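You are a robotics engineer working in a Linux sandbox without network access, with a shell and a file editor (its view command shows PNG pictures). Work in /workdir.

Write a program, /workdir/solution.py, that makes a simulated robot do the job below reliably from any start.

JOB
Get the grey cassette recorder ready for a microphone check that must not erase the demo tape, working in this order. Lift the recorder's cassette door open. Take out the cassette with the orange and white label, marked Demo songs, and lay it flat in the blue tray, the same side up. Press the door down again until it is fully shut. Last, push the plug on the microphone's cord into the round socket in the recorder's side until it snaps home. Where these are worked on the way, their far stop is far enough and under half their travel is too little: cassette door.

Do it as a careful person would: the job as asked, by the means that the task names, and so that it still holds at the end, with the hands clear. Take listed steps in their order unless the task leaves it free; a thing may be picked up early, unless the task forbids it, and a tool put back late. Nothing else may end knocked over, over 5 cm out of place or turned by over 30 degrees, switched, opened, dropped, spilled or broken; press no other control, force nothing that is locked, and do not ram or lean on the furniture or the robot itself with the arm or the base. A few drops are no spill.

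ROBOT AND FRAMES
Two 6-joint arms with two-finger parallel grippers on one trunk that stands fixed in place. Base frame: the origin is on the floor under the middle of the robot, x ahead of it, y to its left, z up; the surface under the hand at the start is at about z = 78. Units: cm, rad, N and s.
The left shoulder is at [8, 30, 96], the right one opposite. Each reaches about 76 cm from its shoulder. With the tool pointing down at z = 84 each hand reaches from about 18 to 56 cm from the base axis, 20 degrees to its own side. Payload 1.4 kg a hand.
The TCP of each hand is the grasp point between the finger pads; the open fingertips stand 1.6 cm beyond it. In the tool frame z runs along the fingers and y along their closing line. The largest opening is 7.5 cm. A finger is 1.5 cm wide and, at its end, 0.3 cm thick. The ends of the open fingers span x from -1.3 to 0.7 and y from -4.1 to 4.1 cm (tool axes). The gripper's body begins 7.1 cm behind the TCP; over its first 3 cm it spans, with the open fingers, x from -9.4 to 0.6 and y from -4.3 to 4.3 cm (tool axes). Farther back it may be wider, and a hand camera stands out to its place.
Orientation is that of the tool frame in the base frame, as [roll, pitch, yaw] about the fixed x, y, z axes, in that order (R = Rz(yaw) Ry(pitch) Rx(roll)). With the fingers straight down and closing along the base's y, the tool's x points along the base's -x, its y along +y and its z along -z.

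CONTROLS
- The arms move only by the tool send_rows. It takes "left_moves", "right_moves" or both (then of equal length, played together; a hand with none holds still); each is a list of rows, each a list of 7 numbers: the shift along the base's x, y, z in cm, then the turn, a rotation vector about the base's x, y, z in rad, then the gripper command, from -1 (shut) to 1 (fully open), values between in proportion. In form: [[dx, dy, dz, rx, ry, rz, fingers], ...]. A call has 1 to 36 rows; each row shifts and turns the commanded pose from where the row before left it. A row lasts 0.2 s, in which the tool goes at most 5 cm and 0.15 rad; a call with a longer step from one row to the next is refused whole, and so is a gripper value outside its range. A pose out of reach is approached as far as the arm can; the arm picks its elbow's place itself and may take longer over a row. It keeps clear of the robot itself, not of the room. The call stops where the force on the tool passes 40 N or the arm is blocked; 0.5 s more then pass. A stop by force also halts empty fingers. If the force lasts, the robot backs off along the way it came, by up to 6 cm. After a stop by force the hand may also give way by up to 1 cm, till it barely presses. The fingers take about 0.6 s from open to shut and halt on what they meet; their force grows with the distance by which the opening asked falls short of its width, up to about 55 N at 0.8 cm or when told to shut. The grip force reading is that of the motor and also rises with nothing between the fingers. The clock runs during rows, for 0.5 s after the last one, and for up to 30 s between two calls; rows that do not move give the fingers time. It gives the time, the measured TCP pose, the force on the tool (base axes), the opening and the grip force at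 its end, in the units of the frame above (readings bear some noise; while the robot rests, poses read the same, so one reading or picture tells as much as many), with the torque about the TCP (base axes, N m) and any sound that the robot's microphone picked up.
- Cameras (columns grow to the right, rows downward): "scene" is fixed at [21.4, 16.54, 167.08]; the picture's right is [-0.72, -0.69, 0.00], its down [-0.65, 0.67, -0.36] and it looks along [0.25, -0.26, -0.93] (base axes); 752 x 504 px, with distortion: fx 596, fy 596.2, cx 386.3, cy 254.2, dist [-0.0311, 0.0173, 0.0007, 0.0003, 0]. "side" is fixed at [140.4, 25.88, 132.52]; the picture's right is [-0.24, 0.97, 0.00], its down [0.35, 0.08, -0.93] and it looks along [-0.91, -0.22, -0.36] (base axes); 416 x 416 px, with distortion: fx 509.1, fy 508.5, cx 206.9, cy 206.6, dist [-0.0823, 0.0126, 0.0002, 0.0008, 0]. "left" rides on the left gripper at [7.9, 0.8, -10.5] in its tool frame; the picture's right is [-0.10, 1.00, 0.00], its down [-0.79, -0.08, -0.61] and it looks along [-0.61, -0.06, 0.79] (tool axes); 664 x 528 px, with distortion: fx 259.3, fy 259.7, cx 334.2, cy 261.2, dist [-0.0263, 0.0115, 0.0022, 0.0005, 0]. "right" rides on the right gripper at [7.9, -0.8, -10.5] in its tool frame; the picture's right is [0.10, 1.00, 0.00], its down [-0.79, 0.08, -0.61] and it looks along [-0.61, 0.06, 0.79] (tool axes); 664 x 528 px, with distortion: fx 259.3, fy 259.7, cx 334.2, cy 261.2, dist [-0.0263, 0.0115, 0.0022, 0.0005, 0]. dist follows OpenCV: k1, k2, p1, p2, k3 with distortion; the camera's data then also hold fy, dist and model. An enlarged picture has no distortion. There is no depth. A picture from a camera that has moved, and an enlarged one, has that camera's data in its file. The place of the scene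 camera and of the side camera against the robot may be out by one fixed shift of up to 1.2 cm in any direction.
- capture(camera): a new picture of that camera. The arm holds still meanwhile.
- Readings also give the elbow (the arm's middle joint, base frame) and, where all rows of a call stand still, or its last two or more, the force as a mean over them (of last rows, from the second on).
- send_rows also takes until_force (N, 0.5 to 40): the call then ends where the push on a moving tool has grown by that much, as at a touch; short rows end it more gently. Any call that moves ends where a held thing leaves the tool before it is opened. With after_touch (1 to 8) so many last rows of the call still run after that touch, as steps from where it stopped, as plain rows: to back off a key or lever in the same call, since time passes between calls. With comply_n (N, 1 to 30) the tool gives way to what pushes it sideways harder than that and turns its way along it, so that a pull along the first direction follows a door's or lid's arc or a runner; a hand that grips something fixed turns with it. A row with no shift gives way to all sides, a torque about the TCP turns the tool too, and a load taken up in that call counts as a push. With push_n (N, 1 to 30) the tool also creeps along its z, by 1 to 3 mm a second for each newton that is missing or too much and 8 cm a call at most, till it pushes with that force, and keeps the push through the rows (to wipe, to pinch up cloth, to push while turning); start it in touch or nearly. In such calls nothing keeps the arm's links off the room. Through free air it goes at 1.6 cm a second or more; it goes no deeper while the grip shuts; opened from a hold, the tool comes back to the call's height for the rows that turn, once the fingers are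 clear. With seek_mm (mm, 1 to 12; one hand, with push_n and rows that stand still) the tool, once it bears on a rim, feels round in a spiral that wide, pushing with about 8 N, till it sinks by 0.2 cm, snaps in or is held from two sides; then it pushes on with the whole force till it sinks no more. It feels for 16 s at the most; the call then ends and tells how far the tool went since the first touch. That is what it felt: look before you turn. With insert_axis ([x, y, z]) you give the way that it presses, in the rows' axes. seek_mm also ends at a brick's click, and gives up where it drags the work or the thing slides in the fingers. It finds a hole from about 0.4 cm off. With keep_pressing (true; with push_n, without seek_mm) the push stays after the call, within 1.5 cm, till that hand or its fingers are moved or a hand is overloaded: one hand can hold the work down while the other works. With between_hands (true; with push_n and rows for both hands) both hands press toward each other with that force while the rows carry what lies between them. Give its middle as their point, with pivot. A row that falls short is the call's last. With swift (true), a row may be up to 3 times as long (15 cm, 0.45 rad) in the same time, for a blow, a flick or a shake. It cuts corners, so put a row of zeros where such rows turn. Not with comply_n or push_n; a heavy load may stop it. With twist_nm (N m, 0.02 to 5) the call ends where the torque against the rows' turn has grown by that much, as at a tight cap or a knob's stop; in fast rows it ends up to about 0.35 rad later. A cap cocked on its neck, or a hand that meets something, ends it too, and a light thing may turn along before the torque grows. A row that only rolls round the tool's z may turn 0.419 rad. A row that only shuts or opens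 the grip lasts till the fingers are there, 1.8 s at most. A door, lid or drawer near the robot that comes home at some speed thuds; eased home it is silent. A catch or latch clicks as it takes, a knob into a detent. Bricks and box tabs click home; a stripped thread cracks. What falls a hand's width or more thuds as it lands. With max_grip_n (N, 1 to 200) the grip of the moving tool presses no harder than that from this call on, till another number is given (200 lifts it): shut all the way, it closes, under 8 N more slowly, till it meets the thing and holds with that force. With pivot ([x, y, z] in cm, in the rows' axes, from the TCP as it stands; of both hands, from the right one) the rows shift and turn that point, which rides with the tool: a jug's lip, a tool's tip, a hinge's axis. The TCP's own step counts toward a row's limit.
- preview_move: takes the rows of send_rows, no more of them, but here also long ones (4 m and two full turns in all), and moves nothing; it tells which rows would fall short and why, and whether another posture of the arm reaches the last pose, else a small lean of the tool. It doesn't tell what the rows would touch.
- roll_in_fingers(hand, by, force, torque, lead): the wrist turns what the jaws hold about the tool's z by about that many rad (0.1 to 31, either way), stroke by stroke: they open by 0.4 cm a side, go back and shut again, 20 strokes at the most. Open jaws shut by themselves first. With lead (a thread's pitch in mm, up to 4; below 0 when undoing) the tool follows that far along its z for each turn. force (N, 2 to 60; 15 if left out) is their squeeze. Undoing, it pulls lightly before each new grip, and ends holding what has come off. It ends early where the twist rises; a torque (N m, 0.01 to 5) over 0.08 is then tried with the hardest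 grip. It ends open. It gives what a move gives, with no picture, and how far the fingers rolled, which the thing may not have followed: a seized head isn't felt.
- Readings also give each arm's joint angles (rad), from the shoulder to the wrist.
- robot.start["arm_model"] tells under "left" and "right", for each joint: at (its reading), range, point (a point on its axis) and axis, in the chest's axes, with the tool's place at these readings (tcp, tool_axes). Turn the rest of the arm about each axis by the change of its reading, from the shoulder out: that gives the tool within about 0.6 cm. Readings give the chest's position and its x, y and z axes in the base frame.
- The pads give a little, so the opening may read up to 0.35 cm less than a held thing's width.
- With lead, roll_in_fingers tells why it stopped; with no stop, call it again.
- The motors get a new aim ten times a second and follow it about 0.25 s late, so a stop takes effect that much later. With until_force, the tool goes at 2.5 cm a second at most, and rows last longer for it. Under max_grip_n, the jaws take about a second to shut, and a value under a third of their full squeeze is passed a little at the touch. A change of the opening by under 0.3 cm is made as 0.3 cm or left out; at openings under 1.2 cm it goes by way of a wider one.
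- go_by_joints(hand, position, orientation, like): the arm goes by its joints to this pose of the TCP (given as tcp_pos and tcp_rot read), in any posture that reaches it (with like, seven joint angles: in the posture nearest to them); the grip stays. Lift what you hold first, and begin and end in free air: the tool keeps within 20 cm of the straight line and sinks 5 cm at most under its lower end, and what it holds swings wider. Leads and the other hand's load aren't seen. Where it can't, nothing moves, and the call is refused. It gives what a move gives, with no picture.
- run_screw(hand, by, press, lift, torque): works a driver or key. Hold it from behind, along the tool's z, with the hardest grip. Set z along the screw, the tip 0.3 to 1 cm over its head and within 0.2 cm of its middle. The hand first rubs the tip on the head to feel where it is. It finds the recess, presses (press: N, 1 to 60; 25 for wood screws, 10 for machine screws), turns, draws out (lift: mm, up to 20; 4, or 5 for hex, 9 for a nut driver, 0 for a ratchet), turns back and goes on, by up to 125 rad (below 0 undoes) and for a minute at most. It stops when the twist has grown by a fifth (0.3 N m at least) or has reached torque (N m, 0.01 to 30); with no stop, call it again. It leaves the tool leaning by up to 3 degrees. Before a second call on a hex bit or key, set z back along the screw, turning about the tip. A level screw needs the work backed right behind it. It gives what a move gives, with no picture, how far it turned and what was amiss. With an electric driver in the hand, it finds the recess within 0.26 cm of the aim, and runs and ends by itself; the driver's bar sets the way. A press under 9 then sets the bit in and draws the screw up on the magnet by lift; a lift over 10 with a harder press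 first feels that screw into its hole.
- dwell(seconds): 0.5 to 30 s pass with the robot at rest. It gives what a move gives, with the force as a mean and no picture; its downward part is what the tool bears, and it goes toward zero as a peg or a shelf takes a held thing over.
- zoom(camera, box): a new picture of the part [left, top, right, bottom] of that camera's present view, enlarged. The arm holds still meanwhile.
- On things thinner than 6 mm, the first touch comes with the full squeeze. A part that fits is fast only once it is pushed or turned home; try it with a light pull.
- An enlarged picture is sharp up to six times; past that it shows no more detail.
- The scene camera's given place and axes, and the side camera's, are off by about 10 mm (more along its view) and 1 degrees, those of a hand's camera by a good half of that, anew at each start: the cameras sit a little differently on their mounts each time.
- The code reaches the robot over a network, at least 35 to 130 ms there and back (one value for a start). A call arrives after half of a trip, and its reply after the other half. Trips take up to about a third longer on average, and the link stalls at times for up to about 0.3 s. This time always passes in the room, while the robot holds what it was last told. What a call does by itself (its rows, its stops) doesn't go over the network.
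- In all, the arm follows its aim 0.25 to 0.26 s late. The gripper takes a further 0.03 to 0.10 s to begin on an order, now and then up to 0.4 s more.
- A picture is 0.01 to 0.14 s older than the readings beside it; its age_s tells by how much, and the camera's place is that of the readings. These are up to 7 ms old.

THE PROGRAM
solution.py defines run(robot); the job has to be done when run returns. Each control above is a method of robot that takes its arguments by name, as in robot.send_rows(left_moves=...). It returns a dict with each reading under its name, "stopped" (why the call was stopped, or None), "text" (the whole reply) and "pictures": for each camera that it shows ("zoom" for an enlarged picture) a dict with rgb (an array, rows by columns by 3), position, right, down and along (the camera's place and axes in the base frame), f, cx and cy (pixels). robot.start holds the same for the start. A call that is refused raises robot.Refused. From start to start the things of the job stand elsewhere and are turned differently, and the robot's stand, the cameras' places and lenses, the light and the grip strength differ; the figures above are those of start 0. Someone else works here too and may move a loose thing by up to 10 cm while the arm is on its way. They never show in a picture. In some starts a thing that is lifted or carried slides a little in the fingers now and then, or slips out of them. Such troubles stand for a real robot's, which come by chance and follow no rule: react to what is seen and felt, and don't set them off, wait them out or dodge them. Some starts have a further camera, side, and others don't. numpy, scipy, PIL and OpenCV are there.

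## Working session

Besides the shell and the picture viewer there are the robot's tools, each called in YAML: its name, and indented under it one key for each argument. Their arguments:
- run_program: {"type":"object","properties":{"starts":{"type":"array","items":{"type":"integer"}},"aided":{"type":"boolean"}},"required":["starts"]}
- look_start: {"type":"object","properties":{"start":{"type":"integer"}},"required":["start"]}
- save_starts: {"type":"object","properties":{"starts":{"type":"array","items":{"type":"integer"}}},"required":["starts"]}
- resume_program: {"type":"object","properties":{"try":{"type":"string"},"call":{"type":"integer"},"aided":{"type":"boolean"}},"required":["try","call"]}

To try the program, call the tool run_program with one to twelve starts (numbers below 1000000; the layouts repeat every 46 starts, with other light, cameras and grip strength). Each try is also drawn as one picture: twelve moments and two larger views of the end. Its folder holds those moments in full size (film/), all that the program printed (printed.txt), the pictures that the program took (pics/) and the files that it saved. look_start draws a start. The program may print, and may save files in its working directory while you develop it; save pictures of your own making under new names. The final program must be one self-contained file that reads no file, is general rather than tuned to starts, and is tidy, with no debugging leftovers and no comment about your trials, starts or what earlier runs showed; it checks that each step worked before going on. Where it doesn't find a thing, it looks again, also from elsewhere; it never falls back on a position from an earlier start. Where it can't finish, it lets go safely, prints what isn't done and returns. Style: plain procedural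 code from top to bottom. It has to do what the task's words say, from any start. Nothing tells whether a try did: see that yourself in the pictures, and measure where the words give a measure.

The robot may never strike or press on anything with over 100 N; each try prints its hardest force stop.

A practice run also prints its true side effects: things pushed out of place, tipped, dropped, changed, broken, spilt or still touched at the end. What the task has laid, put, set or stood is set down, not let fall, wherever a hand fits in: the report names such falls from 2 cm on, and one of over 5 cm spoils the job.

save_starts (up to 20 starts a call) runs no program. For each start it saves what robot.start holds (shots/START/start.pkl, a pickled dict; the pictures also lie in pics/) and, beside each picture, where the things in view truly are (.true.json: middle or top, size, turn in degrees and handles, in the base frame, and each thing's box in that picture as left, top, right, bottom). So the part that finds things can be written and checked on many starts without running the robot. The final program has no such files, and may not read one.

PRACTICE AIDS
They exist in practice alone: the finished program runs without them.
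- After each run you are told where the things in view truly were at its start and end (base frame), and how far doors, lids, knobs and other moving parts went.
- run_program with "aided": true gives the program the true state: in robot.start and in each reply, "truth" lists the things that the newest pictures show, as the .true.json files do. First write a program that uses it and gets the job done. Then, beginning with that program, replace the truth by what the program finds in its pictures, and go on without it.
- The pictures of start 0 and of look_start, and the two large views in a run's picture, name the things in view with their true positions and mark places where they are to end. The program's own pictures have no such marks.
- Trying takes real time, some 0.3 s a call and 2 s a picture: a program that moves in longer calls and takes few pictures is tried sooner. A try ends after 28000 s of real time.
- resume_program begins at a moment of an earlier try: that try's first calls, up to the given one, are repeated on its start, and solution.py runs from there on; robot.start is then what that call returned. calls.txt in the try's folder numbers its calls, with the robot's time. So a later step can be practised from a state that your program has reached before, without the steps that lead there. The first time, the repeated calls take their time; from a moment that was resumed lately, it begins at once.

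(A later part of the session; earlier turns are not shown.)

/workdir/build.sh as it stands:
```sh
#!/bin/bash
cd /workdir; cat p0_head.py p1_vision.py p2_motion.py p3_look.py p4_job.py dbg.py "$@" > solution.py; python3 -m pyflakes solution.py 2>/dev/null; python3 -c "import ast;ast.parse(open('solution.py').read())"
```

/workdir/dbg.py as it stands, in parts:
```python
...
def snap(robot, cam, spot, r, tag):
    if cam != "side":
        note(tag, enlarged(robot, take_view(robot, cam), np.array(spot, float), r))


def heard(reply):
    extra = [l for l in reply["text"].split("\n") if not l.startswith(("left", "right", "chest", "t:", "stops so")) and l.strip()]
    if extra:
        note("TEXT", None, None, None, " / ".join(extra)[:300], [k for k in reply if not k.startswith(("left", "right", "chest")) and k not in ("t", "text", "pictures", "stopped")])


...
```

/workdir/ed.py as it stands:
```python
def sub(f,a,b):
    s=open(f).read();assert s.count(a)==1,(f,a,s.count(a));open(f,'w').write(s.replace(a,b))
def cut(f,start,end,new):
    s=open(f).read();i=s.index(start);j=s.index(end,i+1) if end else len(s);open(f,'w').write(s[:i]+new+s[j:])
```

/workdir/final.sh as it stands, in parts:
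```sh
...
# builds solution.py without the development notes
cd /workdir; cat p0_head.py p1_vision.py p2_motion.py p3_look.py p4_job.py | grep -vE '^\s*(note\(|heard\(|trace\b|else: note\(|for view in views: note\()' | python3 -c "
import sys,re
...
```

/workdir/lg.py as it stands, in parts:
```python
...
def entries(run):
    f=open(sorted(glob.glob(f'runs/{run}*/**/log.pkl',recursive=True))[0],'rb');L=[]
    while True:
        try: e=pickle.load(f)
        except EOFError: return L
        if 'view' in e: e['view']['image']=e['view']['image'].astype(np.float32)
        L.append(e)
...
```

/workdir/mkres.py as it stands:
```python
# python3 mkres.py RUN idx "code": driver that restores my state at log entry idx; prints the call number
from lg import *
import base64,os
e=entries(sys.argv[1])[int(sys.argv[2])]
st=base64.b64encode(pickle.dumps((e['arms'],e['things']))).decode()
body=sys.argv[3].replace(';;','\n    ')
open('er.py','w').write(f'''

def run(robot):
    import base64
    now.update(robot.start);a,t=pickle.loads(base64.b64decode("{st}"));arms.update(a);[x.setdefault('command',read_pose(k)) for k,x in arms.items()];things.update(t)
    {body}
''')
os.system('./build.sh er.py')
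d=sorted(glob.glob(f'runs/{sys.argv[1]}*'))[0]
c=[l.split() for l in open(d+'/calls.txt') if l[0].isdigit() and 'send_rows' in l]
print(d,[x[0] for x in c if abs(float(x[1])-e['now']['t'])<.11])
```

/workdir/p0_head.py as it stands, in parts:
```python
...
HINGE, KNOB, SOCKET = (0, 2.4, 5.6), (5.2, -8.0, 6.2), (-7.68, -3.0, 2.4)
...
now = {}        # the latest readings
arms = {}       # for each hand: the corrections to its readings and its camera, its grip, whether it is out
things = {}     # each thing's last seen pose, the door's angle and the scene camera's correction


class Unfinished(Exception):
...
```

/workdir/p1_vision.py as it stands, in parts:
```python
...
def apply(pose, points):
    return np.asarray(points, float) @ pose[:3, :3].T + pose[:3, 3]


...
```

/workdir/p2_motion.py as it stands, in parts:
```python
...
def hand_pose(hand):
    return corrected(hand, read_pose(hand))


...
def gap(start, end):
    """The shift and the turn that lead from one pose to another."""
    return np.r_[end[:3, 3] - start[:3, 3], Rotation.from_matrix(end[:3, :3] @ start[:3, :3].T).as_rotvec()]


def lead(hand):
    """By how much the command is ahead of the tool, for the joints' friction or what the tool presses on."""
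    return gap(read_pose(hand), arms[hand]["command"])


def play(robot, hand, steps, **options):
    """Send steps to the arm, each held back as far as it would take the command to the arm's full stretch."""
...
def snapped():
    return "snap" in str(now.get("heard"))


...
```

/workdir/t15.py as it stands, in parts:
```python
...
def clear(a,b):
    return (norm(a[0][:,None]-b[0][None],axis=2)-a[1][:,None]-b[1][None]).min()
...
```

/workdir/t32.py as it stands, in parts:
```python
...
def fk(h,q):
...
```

```bash
cd /workdir && python3 - <<'E'
from ed import *
sub('p0_head.py','''things = {}     # each thing's last seen pose, the door's angle and the scene camera's correction
''','''things = {}     # each thing's last seen pose, the door's angle and the scene camera's correction
sounds = []     # what the robot has heard
''')
sub('p2_motion.py','''        heard(reply)
''','''        heard(reply)
        sounds.append(str(now.get("heard")))
''')
sub('p2_motion.py','''    return "snap" in str(now.get("heard"))
''','''    return any("snap" in sound for sound in sounds)
''')
E
sed -n '/^def firm/,/^def wiggle/p' dbg.py >/dev/null
cat >> dbg.py <<'E'


def firm2(robot, aside, steer=0.0, steps=24, adv=0.3, rot=0.4):
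    R = things["recorder"][:3, :3]; way = R[:, 0]
    target = hand_pose("left"); out = []
    for k in range(steps):
        rest = gap(hand_pose("left"), target)
        side = rest[:3] - (rest[:3] @ way) * way
        play(robot, "left", [np.r_[adv * way + R @ np.array(aside, float) + (steer * side).clip(-0.4, 0.4), rot * rest[3:].clip(-0.05, 0.05)]])
        g = gap(target, hand_pose("left"))
        stop = now["stopped"] or snapped() or g[0] > 1.6 or norm(g[1:3]) > 0.9
        if k % 2 or stop:
            out.append("%.2f,%.2f,%.2f %d,%d,%d r%d,%d" % (*g[:3], *np.round(now["left_contact_force"]), now["right_contact_force"][0], now["right_contact_force"][2]))
        if stop: break
    print(" | ".join(out), now.get("heard"), now["stopped"], lead("left").round(2))
E
cat runs/039_start20/printed.txt; grep -n "def run" -A8 er.py | cut -c1-400 | tail -7 | cut -c1-300
```

```text
[ 0.59  0.69 -0.42] 0.00,-0.05,0.00 1.1,0.7,6.7 | 0.02,-0.09,-0.01 5.4,2.1,5.3 | -0.23,-0.20,-0.01 4.8,1.5,5.2 | -0.52,-0.38,0.01 4.0,1.7,4.8 | -0.72,-0.63,0.02 3.5,2.0,5.9 [-3.41 -2.25 -5.89 -0.08  0.18 -0.01]
0.05,0.02,0.03 -12,5,4 r4,5 | 0.08,0.04,0.06 -9,4,5 r3,4 | 0.10,0.05,0.02 -16,6,6 r2,6 | 0.15,0.05,0.03 -10,3,7 r3,5 | 0.17,0.06,0.02 -11,5,7 r3,5 | 0.17,0.09,0.00 -9,4,8 r2,4 | 0.21,0.09,-0.03 -19,7,9 r2,6 | 0.26,0.07,-0.02 -13,5,10 r2,5 | 0.27,0.07,-0.07 -25,9,12 r3,6 | 0.28,0.08,-0.06 -20,7,12 r2,5 | 0.31,0.08,-0.05 -13,6,12 r3,4 | 0.32,0.07,-0.09 -22,8,12 r2,5 | 0.66,-0.14,-1.27 -16,4,10 r2,4 | 0.75,-0.14,-1.29 -28,6,9 r2,5 | 1.07,-0.21,-1.30 -29,8,11 r2,5 | 1.28,-0.23,-1.24 -22,5,12 r2,5 | 0.65,-0.28,-1.32 -7,3,0 r2,0 None stopped in row 1 (left hand): the force on the tool passed its limit at 40 N (the readings are from after the stop); the commanded pose is now the measured one [0.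 0. 0. 0. 0. 0.]
3:def run(robot):
4-    import base64
5-    now.update(robot.start);a,t=pickle.loads(base64.b64decode("gASVXwgAAAAAAAB9lCiMBGxlZnSUfZQojAVzaGlmdJSMFm51bXB5Ll9jb3JlLm11bHRpYXJyYXmUjAxfcmVjb25zdHJ1Y3SUk5SMBW51bXB5lIwHbmRhcnJheZSTlEsAhZRDAWKUh5RSlChLAUsDhZRoB4wFZHR5cGWUk5SMAmY4lImIh5RSlChLA4wBPJROTk5K/////0r/////SwB0lGKJQxgAFpdSR4v6v+67N8+
6-    grip=inv(things['recorder']@frame(SOCKET)@frame((1.2-4.3,0,0),(-0.6,0,0)))@hand_pose('left')
7-    preload(robot,5)
8-    creep(robot,'left',frame((0,-.12,.05))@socket_pose(grip,4.7),things['recorder'][:3,0],1.0)
9-    firm(robot,(0,0.1,-0.1),22)
```

```bash
cd /workdir && python3 mkres.py 031_start20 130 "grip=inv(things['recorder']@frame(SOCKET)@frame((1.2-4.3,0,0),(-0.6,0,0)))@hand_pose('left');;preload(robot,2);;creep(robot,'left',frame((0,-.12,.05))@socket_pose(grip,4.7),things['recorder'][:3,0],1.0);;firm2(robot,(0,0.1,0.1))"
```

```text
runs/031_start20 ['493']
```

resume_program:
  try: "031_start20"
  call: 493

```text
start 20: the program ran to its end; ended at 522 s after 35 calls; force stops 0; side effects: mic plug is still touched; recorder lid is still touched; picture: runs/040_start20/film.png
truly, at the start (base frame, cm): cassette door middle [69.0, 2.6, 83.8], turned to -0.0 degrees (shut 0.0, open 100.0); cassette tape middle [69.8, 2.8, 84.5], turned -9.0 degrees; blue battery tray middle [56.8, -17.1, 78.7], turned 48.0 degrees; microphone plug middle [52.2, 5.1, 78.6], turned -100.0 degrees; recorder microphone socket middle [61.5, 2.0, 80.4], turned -90.0 degrees; microphone cord middle [50.6, 24.4, 79.0]; microphone middle [63.6, 47.8, 79.9], turned 145.0 degrees; recorder record button middle [63.9, -5.6, 83.2], slid to -0.0 (shut 0.0, open 0.3); recorder play button middle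 [67.3, -5.6, 83.2], slid to -0.0 (shut 0.0, open 0.3); tempo weight middle [75.4, 41.7, 92.2], slid to 4.0 (shut 0.0, open 8.5); usb stick middle [75.6, -37.5, 78.4], turned 90.0 degrees; recorder mains cord middle [75.9, 19.1, 81.5]; usb stick middle [75.6, -41.0, 78.4], turned 90.0 degrees; metronome pendulum middle [75.3, 44.8, 82.1], turned to 16.8 degrees (shut -36.0, open 36.0); cassette recorder middle [69.0, 5.0, 80.5], turned 0.0 degrees; recorder rewind button middle [70.7, -5.6, 83.2], slid to -0.0 (shut 0.0, open 0.3)
truly, at the end (base frame, cm): cassette door middle [69.9, 2.6, 83.8], turned to -0.0 degrees (shut 0.0, open 100.0); cassette tape middle [56.9, -16.8, 78.8], turned 46.0 degrees; blue battery tray middle [56.5, -17.1, 78.7], turned 48.0 degrees; microphone plug middle [60.4, 1.7, 79.4], turned -89.0 degrees; recorder microphone socket middle [62.4, 1.8, 80.4], turned -89.0 degrees; recorder record button middle [65.0, -5.7, 83.2], slid to -0.0 (shut 0.0, open 0.3); recorder play button middle [68.4, -5.7, 83.2], slid to -0.0 (shut 0.0, open 0.3); cassette recorder middle [69.8, 5.0, 80.5], turned 1.0 degrees; recorder rewind button middle [71.8, -5.6, 83.2], slid to -0.0 (shut 0.0, open 0.3); recorder volume knob middle [75.2, -2.9, 83.7], turned to 135.0 degrees (shut 0.0, open 270.0); recorder stop button middle [75.2, -5.5, 83.2], slid to -0.0 (shut 0.0, open 0.3); microphone cord middle [56.6, 20.0, 78.7]; recorder mains cord middle [76.2, 19.3, 81.5]; recorder mains plug middle [85.0, 15.0, 79.4], turned -180.0 degrees; rechargeable battery middle [79.0, -25.0, 78.7], turned -180.0 degrees; rechargeable battery middle [79.0, -28.0, 78.7], turned -180.0 degrees
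truly, parts that move: cassette door turns from 0 (shut) to 100 (open) degrees: -0 at the start, -0 to -0 on the way, -0 at the end; recorder record button slides from 0 (shut) to 3 (open) mm: -0 at the start, -0 to -0 on the way, -0 at the end; recorder play button slides from 0 (shut) to 3 (open) mm: -0 at the start, -0 to -0 on the way, -0 at the end; tempo weight slides from 0 (shut) to 85 (open) mm: 40 at the start, 40 to 40 on the way, 40 at the end; metronome pendulum turns from -36 (shut) to 36 (open) degrees: 16.8 at the start, 16.8 to 16.8 on the way, 16.8 at the end; recorder rewind button slides from 0 (shut) to 3 (open) mm: -0 at the start, -0 to -0 on the way, -0 at the end; recorder volume knob turns from 0 (shut) to 270 (open) degrees: 135 at the start, 135 to 135 on the way, 135 at the end; recorder stop button slides from 0 (shut) to 3 (open) mm: -0 at the start, -0 to -0 on the way, -0 at the end
[ 0.59  0.69 -0.42] 0.00,-0.05,0.00 1.1,0.7,6.7 | 0.02,-0.09,-0.01 5.4,2.1,5.3 [-3.62 -2.17 -6.23 -0.08  0.19 -0.02]
0.05,0.04,0.01 -18,6,4 r4,5 | 0.13,0.07,0.10 -5,1,4 r4,5 | 0.16,0.09,0.06 -13,4,5 r3,5 | 0.22,0.11,0.08 -11,3,5 r4,5 | 0.27,0.11,0.04 -14,4,6 r4,4 | 0.30,0.12,0.04 -16,4,5 r4,5 | 0.36,0.11,0.04 -10,2,8 r3,5 | 0.40,0.13,0.02 -24,6,9 r2,5 | 0.46,0.15,0.05 -23,5,7 r3,5 | 0.64,0.10,0.05 -23,6,8 r3,4 | 1.10,-0.07,-0.63 -19,3,5 r4,5 | 1.41,-0.11,-1.00 -24,4,2 r4,4 None None [ 6.96  2.61  2.98  0.02 -0.27  0.14]
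```

```bash
cd /workdir && cat > t33.py <<'E'
from t32 import *
for d in sorted(glob.glob('runs/031*')):
    for i,e in enumerate(entries(d[5:])):
        if e['tag'] not in('creep','pressing'): continue
        now.clear();now.update(e['now']);arms.clear();arms.update(e['arms'])
        for h in arms:
            if norm(lead(h)[:3])<3 or (h=='right')!=(e['tag']=='pressing'): continue
            tcp,J=fk(h,now[h+'_joint angles'])
            dq=np.linalg.solve(J,lead(h))
            W=np.r_[np.array(now[h+'_contact_force'])/100,now[h+'_torque']]
            print(d[9:],i,h[0],'lead',lead(h)[:3].round(1),'dq',dq.round(2),'tau',(-J.T@W).round(1),'F',(100*W[:3]).round(),hand_pose(h)[:3,2].round(2))
E
python3 t33.py; grep -h blocked -r runs/*/printed.txt | head -3; for r in 028_start20 028_start18; do python3 lg.py $r | grep -i blocked | head -4 | cut -c1-330; done
```

```text
start14 19 l lead [-1.5  1.4 -2.5] dq [-0.    0.02  0.02  0.05 -0.01 -0.01] tau [ 0.3  2.2  1.7  0.8 -0.2 -0. ] F [ 1. -0.  4.] [ 0.72 -0.01 -0.69]
start14 62 l lead [-1.6  0.8 -2.7] dq [ 0.02  0.05 -0.1   0.23  0.06 -0.05] tau [ 0.4  1.6  1.6  0.9 -0.1  0. ] F [ 3. -1.  2.] [ 0.64 -0.46 -0.62]
start14 75 r lead [-2.8 -1.3 -6.6] dq [ 0.    0.03  0.07  0.1   0.02 -0.01] tau [ 0.2  4.3  2.6  1.   0.2 -0.1] F [-1. -1.  7.] [ 0.59  0.69 -0.42]
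start14 82 l lead [ 4.2  2.1 -0.7] dq [-0.02  0.08 -0.14  0.04  0.12 -0.07] tau [-1.5  3.4 -2.7 -2.4  1.6 -0.1] F [-21.   8.  12.] [ 0.54 -0.48 -0.69]
start18 18 l lead [-2.8  2.8 -3. ] dq [-0.    0.02  0.03  0.12 -0.   -0.02] tau [-0.4  2.7  2.5  1.3  0.1 -0.2] F [ 1. -1.  6.] [ 0.72 -0.01 -0.7 ]
start18 19 l lead [-5.1  4.3 -6. ] dq [-0.01  0.04  0.06  0.19 -0.04 -0.  ] tau [-0.9  6.8  3.3  1.3 -0.6 -0. ] F [-6.  2. 20.] [ 0.73 -0.01 -0.68]
start18 62 l lead [-1.6  0.4 -2.6] dq [0.   0.03 0.01 0.05 0.01 0.  ] tau [-0.1  2.2  2.2  1.   0.1 -0. ] F [ 2. -1.  4.] [ 0.6  -0.42 -0.68]
start18 75 r lead [-2.5 -2.5 -6.7] dq [-0.01  0.02  0.08  0.11  0.01 -0.01] tau [-0.4  4.1  1.7  0.5  0.4 -0.2] F [-5. -3.  7.] [ 0.55  0.65 -0.53]
start18 82 l lead [ 3.7  1.7 -0.7] dq [-0.01  0.05 -0.03 -0.12  0.14 -0.01] tau [-0.8  2.7 -3.4 -1.8  1.7 -0.2] F [-19.   6.  12.] [ 0.54 -0.49 -0.68]
start19 86 r lead [-2.7 -1.7 -6.5] dq [-0.    0.03  0.07  0.09  0.01 -0.01] tau [ 0.4  4.4  3.6  1.7 -0.1 -0. ] F [4. 2. 6.] [ 0.58  0.69 -0.43]
start19 93 l lead [ 4.3  2.3 -1.4] dq [-0.02  0.05 -0.02 -0.14  0.15 -0.01] tau [-1.9  4.4 -3.  -2.5  2.1 -0. ] F [-24.   6.  15.] [ 0.53 -0.49 -0.69]
start20 18 l lead [-1.5  1.2 -2.6] dq [-0.    0.02  0.03  0.03 -0.02  0.01] tau [ 0.3  2.3  1.7  0.7 -0.4  0.1] F [ 1. -0.  4.] [ 0.71  0.   -0.7 ]
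start20 19 l lead [-2.6  1.6 -5. ] dq [-0.01  0.05  0.06  0.02 -0.05  0.02] tau [-1.6  6.   4.2  1.4 -0.2 -0.1] F [ 0. -4. 11.] [ 0.72  0.   -0.69]
start20 92 l lead [-1.5  0.7 -3. ] dq [-0.    0.02  0.01  0.06 -0.   -0.  ] tau [ 0.2  3.1  2.6  1.3 -0.1  0. ] F [ 3. -1.  4.] [ 0.68 -0.48 -0.55]
start20 105 r lead [-3.5 -1.9 -6.6] dq [-0.01  0.01  0.11  0.08  0.01 -0.01] tau [-0.6  3.9  1.5  0.3  0.7 -0.2] F [-6. -2.  7.] [ 0.59  0.69 -0.41]
start20 110 l lead [-1.1  0.6 -2.8] dq [-0.    0.04  0.02 -0.   -0.01 -0.  ] tau [-0.6  3.4  1.8  0.3  0.1 -0. ] F [-1. -0.  7.] [ 0.58 -0.11 -0.81]
start20 126 r lead [-3.2 -1.8 -6.5] dq [-0.    0.02  0.1   0.08  0.02 -0.01] tau [-0.8  3.7  0.8 -0.2  1.  -0.2] F [-10.  -3.   7.] [ 0.59  0.69 -0.42]
start20 140 l lead [ 3.2  3.1 -1.3] dq [-0.04  0.02  0.02 -0.1   0.12 -0.01] tau [-4.1  1.2 -3.2 -3.4  2.1 -0. ] F [-23.   4.   8.] [ 0.51 -0.49 -0.7 ]
start20 143 l lead [-2.  -0.1 -2.6] dq [ 0.    0.03  0.03  0.02 -0.06  0.04] tau [-0.1  2.5  0.5 -0.6 -0.2  0.2] F [-4.  2.  6.] [ 0.58  0.1  -0.81]
71 t287.7 TEXT  stopped in row 1 (right hand): the arm was blocked (hand on something outside); the commanded pose is now the measured one ['stops so far', 'stopped in row 1 (right hand)']  stopped in row 1 (right hand): the arm was blocked (hand on something outside); the commanded pose is now the measured one
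125 t457.7 TEXT  stopped in row 1 (right hand): the arm was blocked (hand on something outside); the commanded pose is now the measured one ['stops so far', 'stopped in row 1 (right hand)']  stopped in row 1 (right hand): the arm was blocked (hand on something outside); the commanded pose is now the measured one
126 t457.7 creep  [-0.35 -0.25 -0.45] [-1.1  2.1 -0.2] [-1.05 -0.39 -0.44] [-1.4  3.1 -0.1] hold_recorder/plug_in  stopped in row 1 (right hand): the arm was blocked (hand on something outside); the commanded pose is now the measured one
127 t457.7 pressing  [-0.36 -0.39 -0.18] [-1.6  3.3 -0.3] [-2.52 -1.63 -5.02] [-4.3  8.9 -0.7]  stopped in row 1 (right hand): the arm was blocked (hand on something outside); the commanded pose is now the measured one
```

View /workdir/runs/040_start20/film.png

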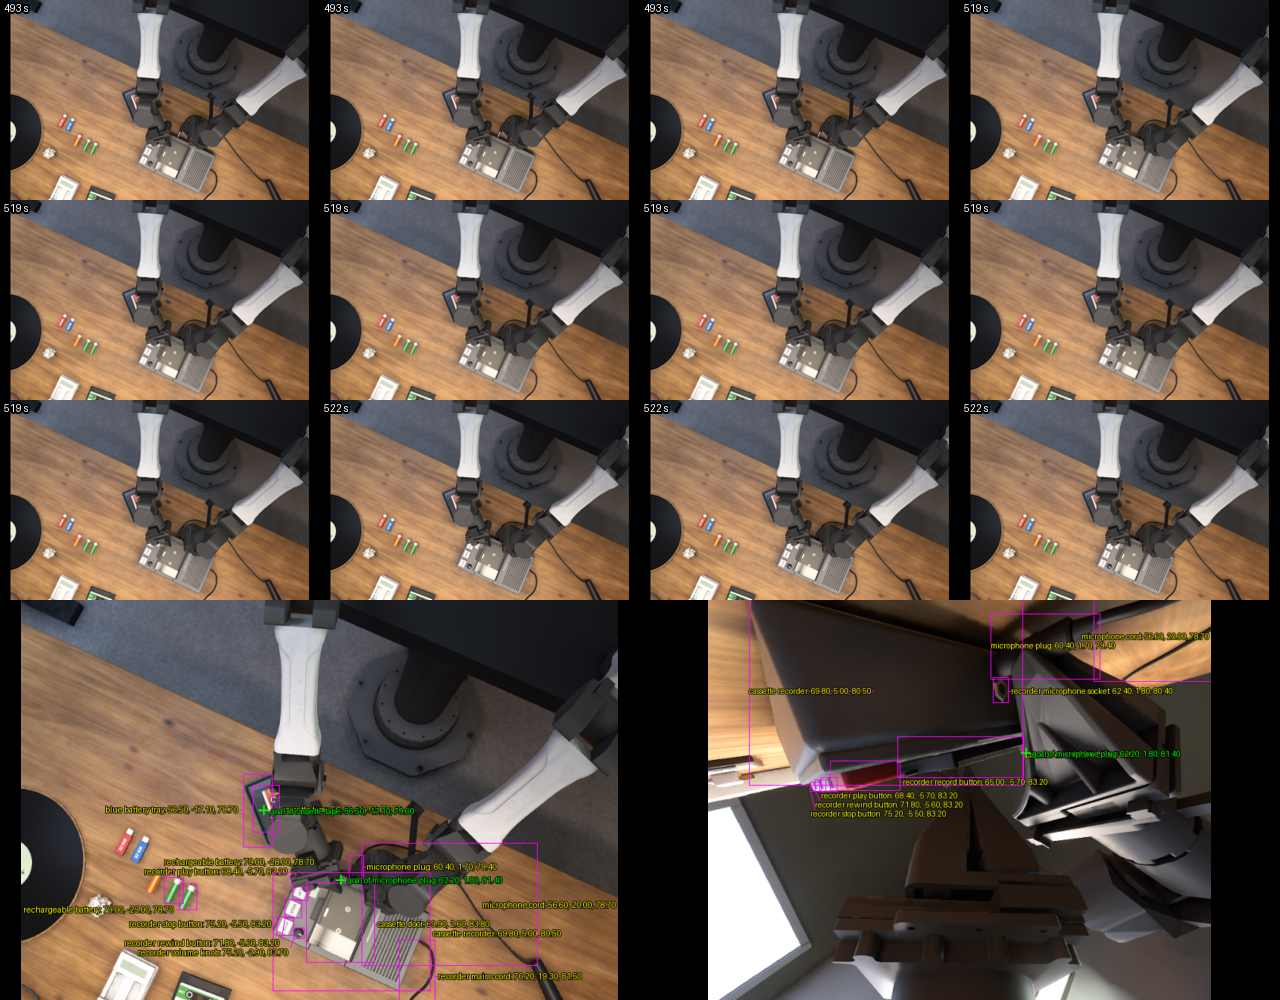

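```bash
cd /workdir && ls runs/040_start20 runs/040_start20/film | head -40; for r in 03{2,3,4,5,6,7,8}; do echo == $r; cut -c1-900 runs/${r}_start20/printed.txt | tail -5; done
```

```text
runs/040_start20:
calls.txt
film
film.png
log.pkl
printed.txt
solution.py

runs/040_start20/film:
00_493s.png
01_493s.png
02_493s.png
03_519s.png
04_519s.png
05_519s.png
06_519s.png
07_519s.png
08_519s.png
09_522s.png
10_522s.png
11_522s.png
== 032
0.28,-0.04,-0.03 -6,2,1 r-3,7 | 0.33,-0.09,-0.15 -8,2,1 r-2,6 | 0.38,-0.17,-0.28 2,-1,0 r-3,6 | 0.38,-0.17,-0.32 -8,2,1 r-4,6 | 0.40,-0.18,-0.38 -7,2,2 r-3,7 | 0.42,-0.18,-0.42 -11,4,1 r-2,7 | 0.44,-0.29,-0.68 -1,1,2 r-3,6 | 0.45,-0.28,-0.72 -4,1,2 r-2,6 | 0.47,-0.30,-0.89 -11,3,3 r-2,5 | 0.51,-0.38,-1.08 -19,5,4 r-3,7 | 0.52,-0.43,-1.14 -13,4,3 r-2,6 | 0.73,-0.47,-1.18 -13,5,3 r-3,6 | 0.75,-0.50,-1.19 -16,5,5 r-2,6 | 0.77,-0.50,-1.15 -6,2,4 r-4,6 | 0.78,-0.54,-1.25 -18,6,6 r-2,7 | 0.79,-0.56,-1.27 -15,5,6 r-2,7 | 0.80,-0.57,-1.29 -12,4,7 r-2,6 | 0.81,-0.59,-1.34 -22,8,9 r-2,6 | 0.96,-0.64,-1.39 -19,7,10 r-2,6 | 1.12,-0.70,-1.41 -22,8,10 r-2,6 | 1.37,-0.80,-1.45 -22,7,10 r-3,7 | 1.63,-0.91,-1.48 -29,12,14 r-4,8 None None [ 4.95  0.81  0.98 -0.   -0.2   0.08]
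== 033
d1.2 0.26,1.15,-0.17 | 0.17,0.38,-0.05 | 0.14,-0.79,0.04 | 0.33,0.13,-0.21 | -0.06,0.28,-0.27 | 0.15,0.20,-0.20 | 0.37,0.15,-0.79 | 0.11,0.20,-0.94 None
1.7295836013884551 [ 1.72992653  0.04732236  0.03        0.00734541 -0.02869804  0.01504783] [ 1.92251794  0.53680156 -0.28347397  0.01398576 -0.07722408  0.03146152]
seat -0.01,0.13,0.06 | 0.01,0.01,0.02 | -0.13,-0.34,0.06 | 0.00,-0.04,0.09 | -0.01,-0.05,0.11 | -0.01,-0.04,0.05 | -0.01,-0.04,-0.05 | 0.01,-0.02,0.04 None
== 034
(0, -0.15) [ 2.92 -0.1   0.  ] [ 3.   -0.11 -0.11] None
(0, -0.3) [ 3.04 -0.08 -0.47] [ 3.24 -0.17 -1.19] None
(0, -0.45) [ 3.02 -0.19 -0.61] [ 3.2  -0.19 -1.2 ] None
(0, 0.3) [ 2.94 -0.1   0.18] [ 3.02 -0.13  0.  ] None
(0, 0.6) [ 2.49 -0.08  0.45] [ 2.72 -0.38 -0.9 ] None
== 035
== 036
0.01,0.01,-0.01 -21,6,6 r-3,7 | 0.03,0.04,0.05 -18,5,6 r-3,6 | 0.01,0.06,0.05 -16,4,8 r-2,6 | 0.02,0.07,0.05 -5,2,8 r-3,6 | 0.04,0.08,0.01 -21,7,7 r-2,7 | 0.05,0.09,0.02 -16,5,8 r-2,6 None None [ 3.16  1.4  -1.12  0.02 -0.13  0.06]
0.04,0.02,0.07 -7,2,9 r-2,5 | 0.03,0.02,0.06 -11,4,7 r-3,7 | 0.06,0.03,0.07 -15,4,10 r-3,7 | 0.08,0.03,0.05 -22,6,9 r-2,6 | 0.11,0.04,0.08 -22,7,11 r-2,6 | 0.12,0.04,0.12 -9,3,10 r-2,6 None None [ 4.85  2.24 -1.24  0.04 -0.2   0.09]
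0.11,-0.01,-0.01 -23,5,11 r-2,6 | 0.41,-0.05,-0.06 -29,7,10 r-2,6 | 0.63,-0.06,0.03 -15,4,10 r-3,6 | 0.85,-0.11,0.00 -27,7,11 r-3,7 None None [ 5.2   2.95 -1.24  0.05 -0.21  0.12]
== 037
0.04,0.00,0.01 -15,4,3 r-2,7 | 0.11,-0.03,0.05 -4,2,3 r-1,6 | 0.11,-0.01,0.03 -9,3,3 r-2,6 | 0.15,-0.01,0.01 -12,4,5 r-1,6 | 0.17,0.00,0.02 -14,4,5 r-2,5 | 0.21,0.00,0.03 -16,5,6 r-1,6 | 0.22,-0.01,0.05 -10,3,7 r-3,6 | 0.24,-0.03,0.05 -10,5,7 r-1,6 | 0.31,-0.04,0.01 -19,8,7 r-1,6 | 0.34,-0.04,0.01 -19,6,7 r-2,6 | 0.36,-0.04,0.00 -22,9,9 r-2,5 None None [ 4.31  0.32 -0.54  0.01 -0.18  0.06]
3 stall [ 2.86 -0.15  0.1  -0.    0.03 -0.01] None
0.03,-0.01,-0.02 -12,5,4 r-2,7 | 0.08,-0.02,0.03 -15,5,4 r-1,6 | 0.13,-0.01,0.04 -13,4,5 r0,6 | 0.13,0.01,0.03 -18,6,6 r-1,6 | 0.16,0.00,0.03 -19,8,5 r-1,6 | 0.22,-0.03,0.08 -6,3,6 r-1,6 | 0.24,-0.03,0.04 -6,2,7 r-1,5 | 0.25,-0.03,0.01 -10,4,7 r-1,5 | 0.27,-0.03,0.00 -15,6,8 r-1,5 | 0.33,-0.04,-0.01 -20,8,8 r-2,6 | 0.34,-0.07,0.01 -9,4,9 r-1,6 None None [ 4.2   0.25 -0.37  0.01 -0.18  0.06]
0 stall [ 2.87 -0.17  0.02 -0.    0.03 -0.01] None
0.03,0.00,0.04 -11,4,3 r-1,5 | 0.10,0.04,0.07 -4,2,3 r0,7 | 0.11,0.02,0.05 -7,2,5 r0,6 | 0.15,0.04,0.04 -13,5,6 r-1,6 | 0.17,0.03,0.06 -9,4,6 r0,6 | 0.20,0.02,0.05 -12,6,6 r0,6 | 0.21,0.02,0.03 -17,6,6 r0,7 | 0.26,0.00,0.04 -12,6,7 r-1,6 | 0.27,-0.02,0.03 -13,6,8 r-1,6 | 0.31,-0.01,0.00 -20,8,9 r-1,5 | 0.31,-0.04,0.00 -18,8,9 r-1,6 None None [ 4.22  0.2  -0.08  0.01 -0.18  0.06]
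== 038
back [ 2.27 -0.14 -0.11] [ 0.3 -0.2  0.9] [ 5. -1. -1.] None None | jab 2.0 [ 3.05 -0.43  0.54] [1.6 0.1 0.3] [-14.   4.   2.] None None | 
back [ 2.28 -0.02  0.07] [ 0.3 -0.1  0.8] [-3.  1. -2.] None None | jab 2.5 [ 3.12 -0.39  0.59] [2.  0.2 0.3] [-16.   5.   2.] None None | 
back [ 2.31 -0.15  0.  ] [ 0.1 -0.2  0.9] [ 6. -2. -2.] None None | jab 3.0 [ 3.18 -0.62  0.6 ] [2.2 0.2 0.3] [-8.  2.  2.] None None | 
back [ 3.03 -0.16  0.04] [0.9 0.4 1.4] [ 8. -5. -3.] snap None | jab 3.5 [ 3.4  -0.18  0.04] [4.  0.4 1.4] [-21.   6.   3.] None None | 
back [ 3.01 -0.16  0.03] [-0.4  0.9  1.4] [ 4. -6. -6.] None None | jab 4.0 [ 3.32 -0.02  0.14] [3.3 0.8 1.2] [-16.   4.   3.] None None | 
```

```bash
cd /workdir && cat > t34.py <<'E'
from lg import *
for run in sys.argv[1:]:
  for d in sorted(glob.glob(f'runs/{run}*')):
    L=entries(d[5:])
    for i,e in enumerate(L):
        if e['tag']=='creep' and 'snap' in str(e['now'].get('heard')):
            m=e['more'];tr=m[2]['trace'] if len(m)>2 else None
            s=' '.join(f'{b*100:.0f}/{f:.0f}' for a,b,f in tr[-13:]) if tr is not None else ''
            pin=[x for x in L[:i] if x['tag']=='pin'][-1]
            print(d[5:8],d[14:],e['things']['recorder'][:2,3].round(),'rest',m[0][:3].round(2),'lead',m[1][:3].round(1),'pinpitch',np.degrees(pin['more'][0][3:]).round(),s)
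E
python3 t34.py 026 028 031
```

```text
026 10 [60. 10.] rest [1.5  0.06 0.25] lead [5.3 0.3 2.3] pinpitch [-0. -1. -1.] 1/10 1/12 2/12 1/9 2/17 2/15 2/15 3/12 1/15 1/14 3/19 -0/18 8/18
026 11 [53. 10.] rest [1.66 0.01 0.17] lead [4.3 0.3 1.1] pinpitch [0. 2. 0.] 3/7 5/8 1/10 3/12 3/11 1/15 3/16 1/17 -11/14 13/15 -4/18 5/17 3/21
026 5 [64. 10.] rest [1.28 0.09 0.16] lead [4.4 0.3 1.6] pinpitch [ 0. -0. -1.] 2/9 3/5 4/9 3/13 2/9 2/11 4/11 -3/15 2/12 2/18 1/16 2/17 24/13
026 7 [65. 12.] rest [1.15 0.05 0.09] lead [4.5 0.9 0.8] pinpitch [-0. -1. -1.] 3/6 4/10 2/6 1/12 2/8 2/12 2/7 2/13 1/19 2/16 2/16 5/19 6/20
026 8 [62. 11.] rest [1.54 0.09 0.17] lead [4.6 0.6 1.3] pinpitch [-0. -0. -0.] 3/9 2/9 2/11 2/9 2/10 1/9 1/12 1/14 3/15 1/16 -0/17 3/18 7/21
026 9 [69.  4.] rest [0.83 0.14 0.09] lead [4.6 0.2 1. ] pinpitch [-0. -3. -1.] 2/11 -0/6 2/8 -4/13 4/14 3/8 1/11 1/16 -0/19 4/13 6/19 15/17 33/21
028 14 [70.  3.] rest [0.59 0.46 0.22] lead [3.5 0.5 0.2] pinpitch [-0.  0. -1.] 1/9 2/8 3/12 0/11 5/13 -2/16 4/16 0/19 -5/16 6/19 101/7 4/19 10/19
028 15 [52. 10.] rest [1.82 0.28 0.23] lead [3.6 0.4 0.3] pinpitch [ 0. -1. -0.] 24/3 5/6 3/6 3/9 -1/9 3/10 -2/9 2/10 7/19 -4/16 4/14 -2/15 3/17
028 16 [60. 11.] rest [1.89 0.15 0.36] lead [3.5 0.2 0.4] pinpitch [ 0. -0. -0.] 36/5 2/5 3/6 6/6 2/10 4/12 1/12 0/10 -2/12 3/13 2/15 -2/16 2/17
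028 17 [63. 11.] rest [1.65 0.21 0.34] lead [4.2 0.2 0.3] pinpitch [-0. -2. -1.] 4/8 3/3 5/11 2/12 0/11 4/11 0/12 2/17 0/13 -3/14 2/20 1/17 0/19
028 19 [64. 10.] rest [1.59 0.25 0.08] lead [4.1 0.3 0. ] pinpitch [ 0. -1.  1.] 2/9 3/10 2/10 2/11 -4/5 8/11 2/15 -2/13 -0/15 2/22 3/19 1/18 2/21
028 20 [69.  7.] rest [1.16 0.29 0.25] lead [3.9 0.5 0.3] pinpitch [ 0. -2. -1.] 4/12 1/2 2/4 2/8 2/14 0/12 3/7 2/12 3/12 4/16 1/24 3/21 22/20
028 21 [59.  9.] rest [1.86 0.13 0.28] lead [3.8 0.1 0.3] pinpitch [ 0. -2. -1.] 11/6 2/2 6/6 2/8 3/10 2/14 -2/11 4/12 -6/9 3/15 0/17 4/18 2/19
031 14 [70.  3.] rest [ 1.54 -0.39  0.4 ] lead [ 4.2  2.1 -0.7] pinpitch [-0.  0. -1.] -1/1 4/8 3/8 6/6 1/10 -0/12 2/15 2/15 2/16 2/17 3/16 1/18 9/21
031 18 [59. 17.] rest [ 1.79 -0.19  0.39] lead [ 3.7  1.7 -0.7] pinpitch [-0. -0.  0.] 7/4 2/5 6/10 3/9 1/5 0/10 5/10 2/10 1/9 1/15 2/13 3/14 4/19
031 19 [65. 10.] rest [ 1.39 -0.16  0.03] lead [ 4.3  2.3 -1.4] pinpitch [ 0. -1.  0.] 4/3 3/2 1/8 2/9 3/10 1/12 3/7 3/12 2/15 3/16 3/20 1/18 10/24
```

```bash
cd /workdir && python3 lg.py 031_start20 96:134 | cut -c1-200
```

```text
96 t308.7 door scene [67.6   7.11 78.  ] y-0.3  
97 t308.7 STEP plug the microphone in    
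98 t308.7 plug scene [51.08  7.35 78.6 ] y-10.3 0.68  
99 t313.1 look left [67.12  7.4  77.82] y-0.4 0.67 [ 0.38 -0.27  0.04] [-0.2 -0.4  0.1]  
100 t313.1 plug left [51.19  7.28 78.6 ] y-10.1 0.70  
101 t316.3 plug near left [51.51  7.22 78.6 ] y-10.3 0.50 [-0.32  0.06  0.  ] [0.  0.  0.2]  
102 t325.1 creep  [ 0.04 -0.07 -0.04] [-0.1 -0.1  0. ] [-0.09  0.06 -0.82] [-0.1  0.6 -0.4] glide/pick_plug  
103 t336.5 look right [69.1   7.12 76.8 ] y-1.6 0.52 [-1.13 -0.5   1.19] [1.1 0.9 1.2]  
104 t359.6 creep  [-0.41 -0.22 -1.74] [-0.8  1.7 -0.1] [-3.47 -1.93 -6.64] [-4.7 10.7 -0.8] hold_recorder/plug_in  
105 t359.6 pressing  [-0.41 -0.22  0.26] [-0.8  1.7 -0.1] [-3.47 -1.93 -6.64] [-4.7 10.7 -0.8]  
106 t360.4 look left [67.38  6.63 78.08] y-0.7 0.62 [0.34 0.29 0.11] [0.6 0.8 0.4]  
107 t365.1 socket left [67.57  6.06 78.21] y-0.3 0.25 [-0.03 -1.05  0.22] [-0.  0.  0.]  
108 t367.9 look left [67.6   7.13 77.98] y-0.3 0.59 [-0.   -0.01  0.04] [-0.1  0.  -0. ]  
109 t371.9 socket left [67.58  6.2  78.25] y-0.3 0.23 [-0.02 -0.91  0.25] [-0.  0.  0.]  
110 t395.2 creep  [-0.28  0.16 -0.96] [ 0.4  1.1 -0. ] [-1.14  0.59 -2.84] [ 1.3  3.2 -0.4] glide/plug_in  
111 t404.9 recorder scene [67.59  7.09 78.06] y-0.4 0.75  
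112 t404.9 STEP plug the microphone in    
113 t404.9 plug scene [51.25  7.49 78.6 ] y9.7 0.75  
114 t414.3 look left [67.34  7.9  77.85] y0.1 0.67 [ 0.03 -0.52 -0.2 ] [-0.6 -1.1 -0.5]  
115 t414.3 plug left [51.67  7.38 78.6 ] y9.7 0.67  
116 t417.5 plug near left [51.89  7.42 78.6 ] y9.6 0.45 [-0.22 -0.05  0.  ] [0.  0.  0.1]  
117 t428.3 recorder scene [67.58  7.08 78.01] y-0.4 0.75  
118 t428.3 STEP plug the microphone in    
119 t428.3 plug scene [51.25  7.49 78.6 ] y9.7 0.75  
120 t438.0 look left [67.54  6.79 78.07] y-0.6 0.68 [ 0.04  0.22 -0.07] [0.  0.  0.2]  
121 t438.0 plug left [51.38  7.46 78.6 ] y9.7 0.68  
122 t440.7 plug near left [51.56  7.52 78.6 ] y10.0 0.56 [-0.18 -0.06  0.  ] [ 0.   0.  -0.3]  
123 t447.0 creep  [ 0.16 -0.07  0.02] [-0.3 -0.4 -0.1] [ 0.13 -0.11 -0.61] [-0.5  0.2 -0.4] glide/pick_plug  
124 t456.8 look right [67.51  7.29 77.95] y-0.2 0.49 [ 0.05 -0.19  0.04] [ 0.  -0.  -0.2]  
125 t479.2 creep  [-0.28 -0.02 -1.79] [-0.5  1.3  0.1] [-3.23 -1.76 -6.48] [-4.6 10.2 -0.9] hold_recorder/plug_in  
126 t479.2 pressing  [-0.28 -0.02  0.21] [-0.5  1.3  0.1] [-3.23 -1.76 -6.48] [-4.6 10.2 -0.9]  
127 t480.0 look left [67.73  6.7  78.08] y-0.6 0.62 [0.01 0.22 0.18] [0.7 1.  0.2]  
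128 t484.0 socket left [67.6   7.27 77.91] y-0.4 0.37 [ 0.01  0.19 -0.09] [-0.  0. -0.]  
129 t484.0 pin left [53.41  4.28 80.32] y0.9 0.35 [ 0.01 -0.    0.01] [ 0.  -1.9 -0.2]  
130 t493.5 creep  [-0.01 -0.07 -0.01] [ 0.1 -0.2  0.3] [ 0.19  0.13 -0.45] [-0.1 -0.1 -0.3] glide/push_plug_home  
131 t496.5 creep  [-0.1  -0.28 -0.05] [ 0.   0.1 -0.1] [-0.   -0.08 -0.49] [-0.1  0.3 -0.5] push_plug_home/plug_in  
132 t515.2 TEXT  stopped in row 1 (left hand): the force on the tool passed its limit at 40 N (the readings are from after the stop); the commanded pose is now the measured one ['stops so far', 'stopp
133 t515.2 creep  [ 1.54 -0.42  1.35] [ 1.4 -2.5  2.1] [0. 0. 0.] [0. 0. 0.] push_plug_home/plug_in  stopped in row 1 (left hand): the force on the tool passed its limit at 40 N (the readings are from
```

```bash
cd /workdir && python3 lg.py 031_start20 122 128 107 127 -n
```

```text
(no output)
```

View /workdir/v/d.png

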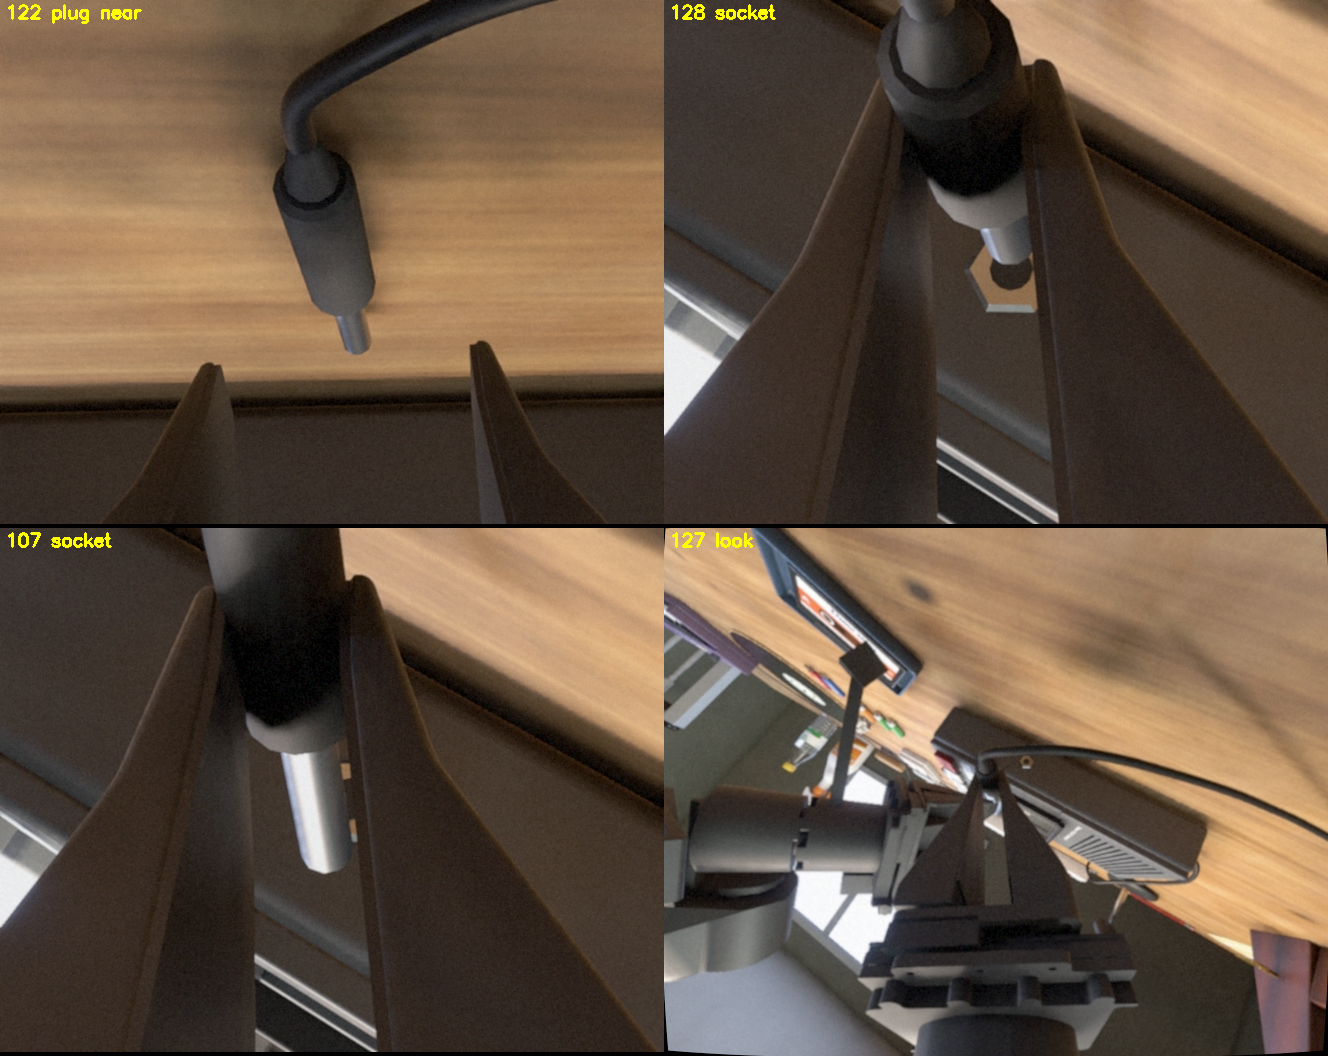

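```bash
cd /workdir && cat >> dbg.py <<'E'


def firm3(robot, aside, steer=0.0, steps=12, adv=0.6, rot=0.6, still=6):
    R = things["recorder"][:3, :3]; way = R[:, 0]
    target = hand_pose("left"); out = []
    for k in range(steps):
        rest = gap(hand_pose("left"), target)
        side = rest[:3] - (rest[:3] @ way) * way
        play(robot, "left", [np.r_[adv * way + R @ np.array(aside, float) + (steer * side).clip(-0.4, 0.4), rot * rest[3:].clip(-0.08, 0.08)] / 2] * 2 + [np.zeros(6)] * still)
        g = gap(target, hand_pose("left"))
        stop = now["stopped"] or snapped() or g[0] > 1.2 or norm(g[1:3]) > 0.9
        out.append("%.2f,%.2f,%.2f %d,%d,%d a%d,%d,%d w%.2f" % (*g[:3], *np.round(now["left_contact_force"]), *np.degrees(g[3:]).round(), now["left_width"]))
        if k in (0, 5) or stop: snap(robot, "left", apply(things["recorder"], SOCKET), 3.0, "push")
        if stop: break
    print(" | ".join(out), now.get("heard"), now["stopped"], lead("left").round(2))
E
python3 mkres.py 031_start20 130 "grip=inv(things['recorder']@frame(SOCKET)@frame((1.2-4.3,0,0),(-0.6,0,0)))@hand_pose('left');;preload(robot,2);;creep(robot,'left',frame((0,-.12,.05))@socket_pose(grip,4.7),things['recorder'][:3,0],1.0);;firm3(robot,(0,0,0),1.0)"
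```

```text
runs/031_start20 ['493']
```

resume_program:
  try: "031_start20"
  call: 493

```text
start 20: the program ran to its end; ended at 519 s after 25 calls; force stops 1, the hardest at 40 N; side effects: mic plug is still touched; picture: runs/041_start20/film.png
truly, at the start (base frame, cm): cassette door middle [69.0, 2.6, 83.8], turned to -0.0 degrees (shut 0.0, open 100.0); cassette tape middle [69.8, 2.8, 84.5], turned -9.0 degrees; blue battery tray middle [56.8, -17.1, 78.7], turned 48.0 degrees; microphone plug middle [52.2, 5.1, 78.6], turned -100.0 degrees; recorder microphone socket middle [61.5, 2.0, 80.4], turned -90.0 degrees; microphone cord middle [50.6, 24.4, 79.0]; microphone middle [63.6, 47.8, 79.9], turned 145.0 degrees; recorder record button middle [63.9, -5.6, 83.2], slid to -0.0 (shut 0.0, open 0.3); recorder play button middle [67.3, -5.6, 83.2], slid to -0.0 (shut 0.0, open 0.3); tempo weight middle [75.4, 41.7, 92.2], slid to 4.0 (shut 0.0, open 8.5); usb stick middle [75.6, -37.5, 78.4], turned 90.0 degrees; recorder mains cord middle [75.9, 19.1, 81.5]; usb stick middle [75.6, -41.0, 78.4], turned 90.0 degrees; metronome pendulum middle [75.3, 44.8, 82.1], turned to 16.8 degrees (shut -36.0, open 36.0); cassette recorder middle [69.0, 5.0, 80.5], turned 0.0 degrees; recorder rewind button middle [70.7, -5.6, 83.2], slid to -0.0 (shut 0.0, open 0.3)
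truly, at the end (base frame, cm): cassette door middle [69.2, 2.6, 83.8], turned to -0.0 degrees (shut 0.0, open 100.0); cassette tape middle [56.9, -16.8, 78.8], turned 46.0 degrees; blue battery tray middle [56.5, -17.1, 78.7], turned 48.0 degrees; microphone plug middle [59.2, 1.5, 79.1], turned -87.0 degrees; recorder microphone socket middle [61.7, 1.9, 80.4], turned -90.0 degrees; recorder record button middle [64.1, -5.7, 83.2], slid to -0.0 (shut 0.0, open 0.3); recorder play button middle [67.5, -5.6, 83.2], slid to -0.0 (shut 0.0, open 0.3); cassette recorder middle [69.2, 5.0, 80.5], turned 0.0 degrees; recorder rewind button middle [70.9, -5.6, 83.2], slid to -0.0 (shut 0.0, open 0.3); recorder volume knob middle [74.4, -3.0, 83.7], turned to 135.0 degrees (shut 0.0, open 270.0); recorder stop button middle [74.3, -5.6, 83.2], slid to -0.0 (shut 0.0, open 0.3); microphone cord middle [56.4, 19.9, 78.6]; recorder mains cord middle [76.0, 19.2, 81.5]; recorder mains plug middle [85.0, 15.0, 79.4], turned -180.0 degrees; rechargeable battery middle [79.0, -25.0, 78.7], turned -180.0 degrees; rechargeable battery middle [79.0, -28.0, 78.7], turned -180.0 degrees
truly, parts that move: cassette door turns from 0 (shut) to 100 (open) degrees: -0 at the start, -0 to -0 on the way, -0 at the end; recorder record button slides from 0 (shut) to 3 (open) mm: -0 at the start, -0 to -0 on the way, -0 at the end; recorder play button slides from 0 (shut) to 3 (open) mm: -0 at the start, -0 to -0 on the way, -0 at the end; tempo weight slides from 0 (shut) to 85 (open) mm: 40 at the start, 40 to 40 on the way, 40 at the end; metronome pendulum turns from -36 (shut) to 36 (open) degrees: 16.8 at the start, 16.8 to 16.8 on the way, 16.8 at the end; recorder rewind button slides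 from 0 (shut) to 3 (open) mm: -0 at the start, -0 to -0 on the way, -0 at the end; recorder volume knob turns from 0 (shut) to 270 (open) degrees: 135 at the start, 135 to 135 on the way, 135 at the end; recorder stop button slides from 0 (shut) to 3 (open) mm: -0 at the start, -0 to -0 on the way, -0 at the end
[ 0.59  0.69 -0.42] 0.00,-0.05,0.00 1.1,0.7,6.7 | 0.02,-0.09,-0.01 5.4,2.1,5.3 [-3.62 -2.17 -6.23 -0.08  0.19 -0.02]
0.08,0.05,0.06 -14,4,4 a0,1,0 w1.07 | 0.13,0.04,0.06 -14,5,6 a0,2,-1 w1.07 | 0.15,-0.03,0.08 -11,5,7 a0,2,-1 w1.07 | 0.20,-0.05,0.07 -15,8,10 a0,2,-1 w1.07 | 0.25,-0.06,0.03 -19,9,11 a0,2,-1 w1.07 | 0.35,-0.07,0.03 -16,8,12 a0,2,-1 w1.07 | -0.42,-0.55,-1.18 -3,1,1 a0,4,-2 w1.07 None stopped in row 4 (left hand): the force on the tool passed its limit at 40 N (the readings are from after the stop); the commanded pose is now the measured one [0. 0. 0. 0. 0. 0.]
```

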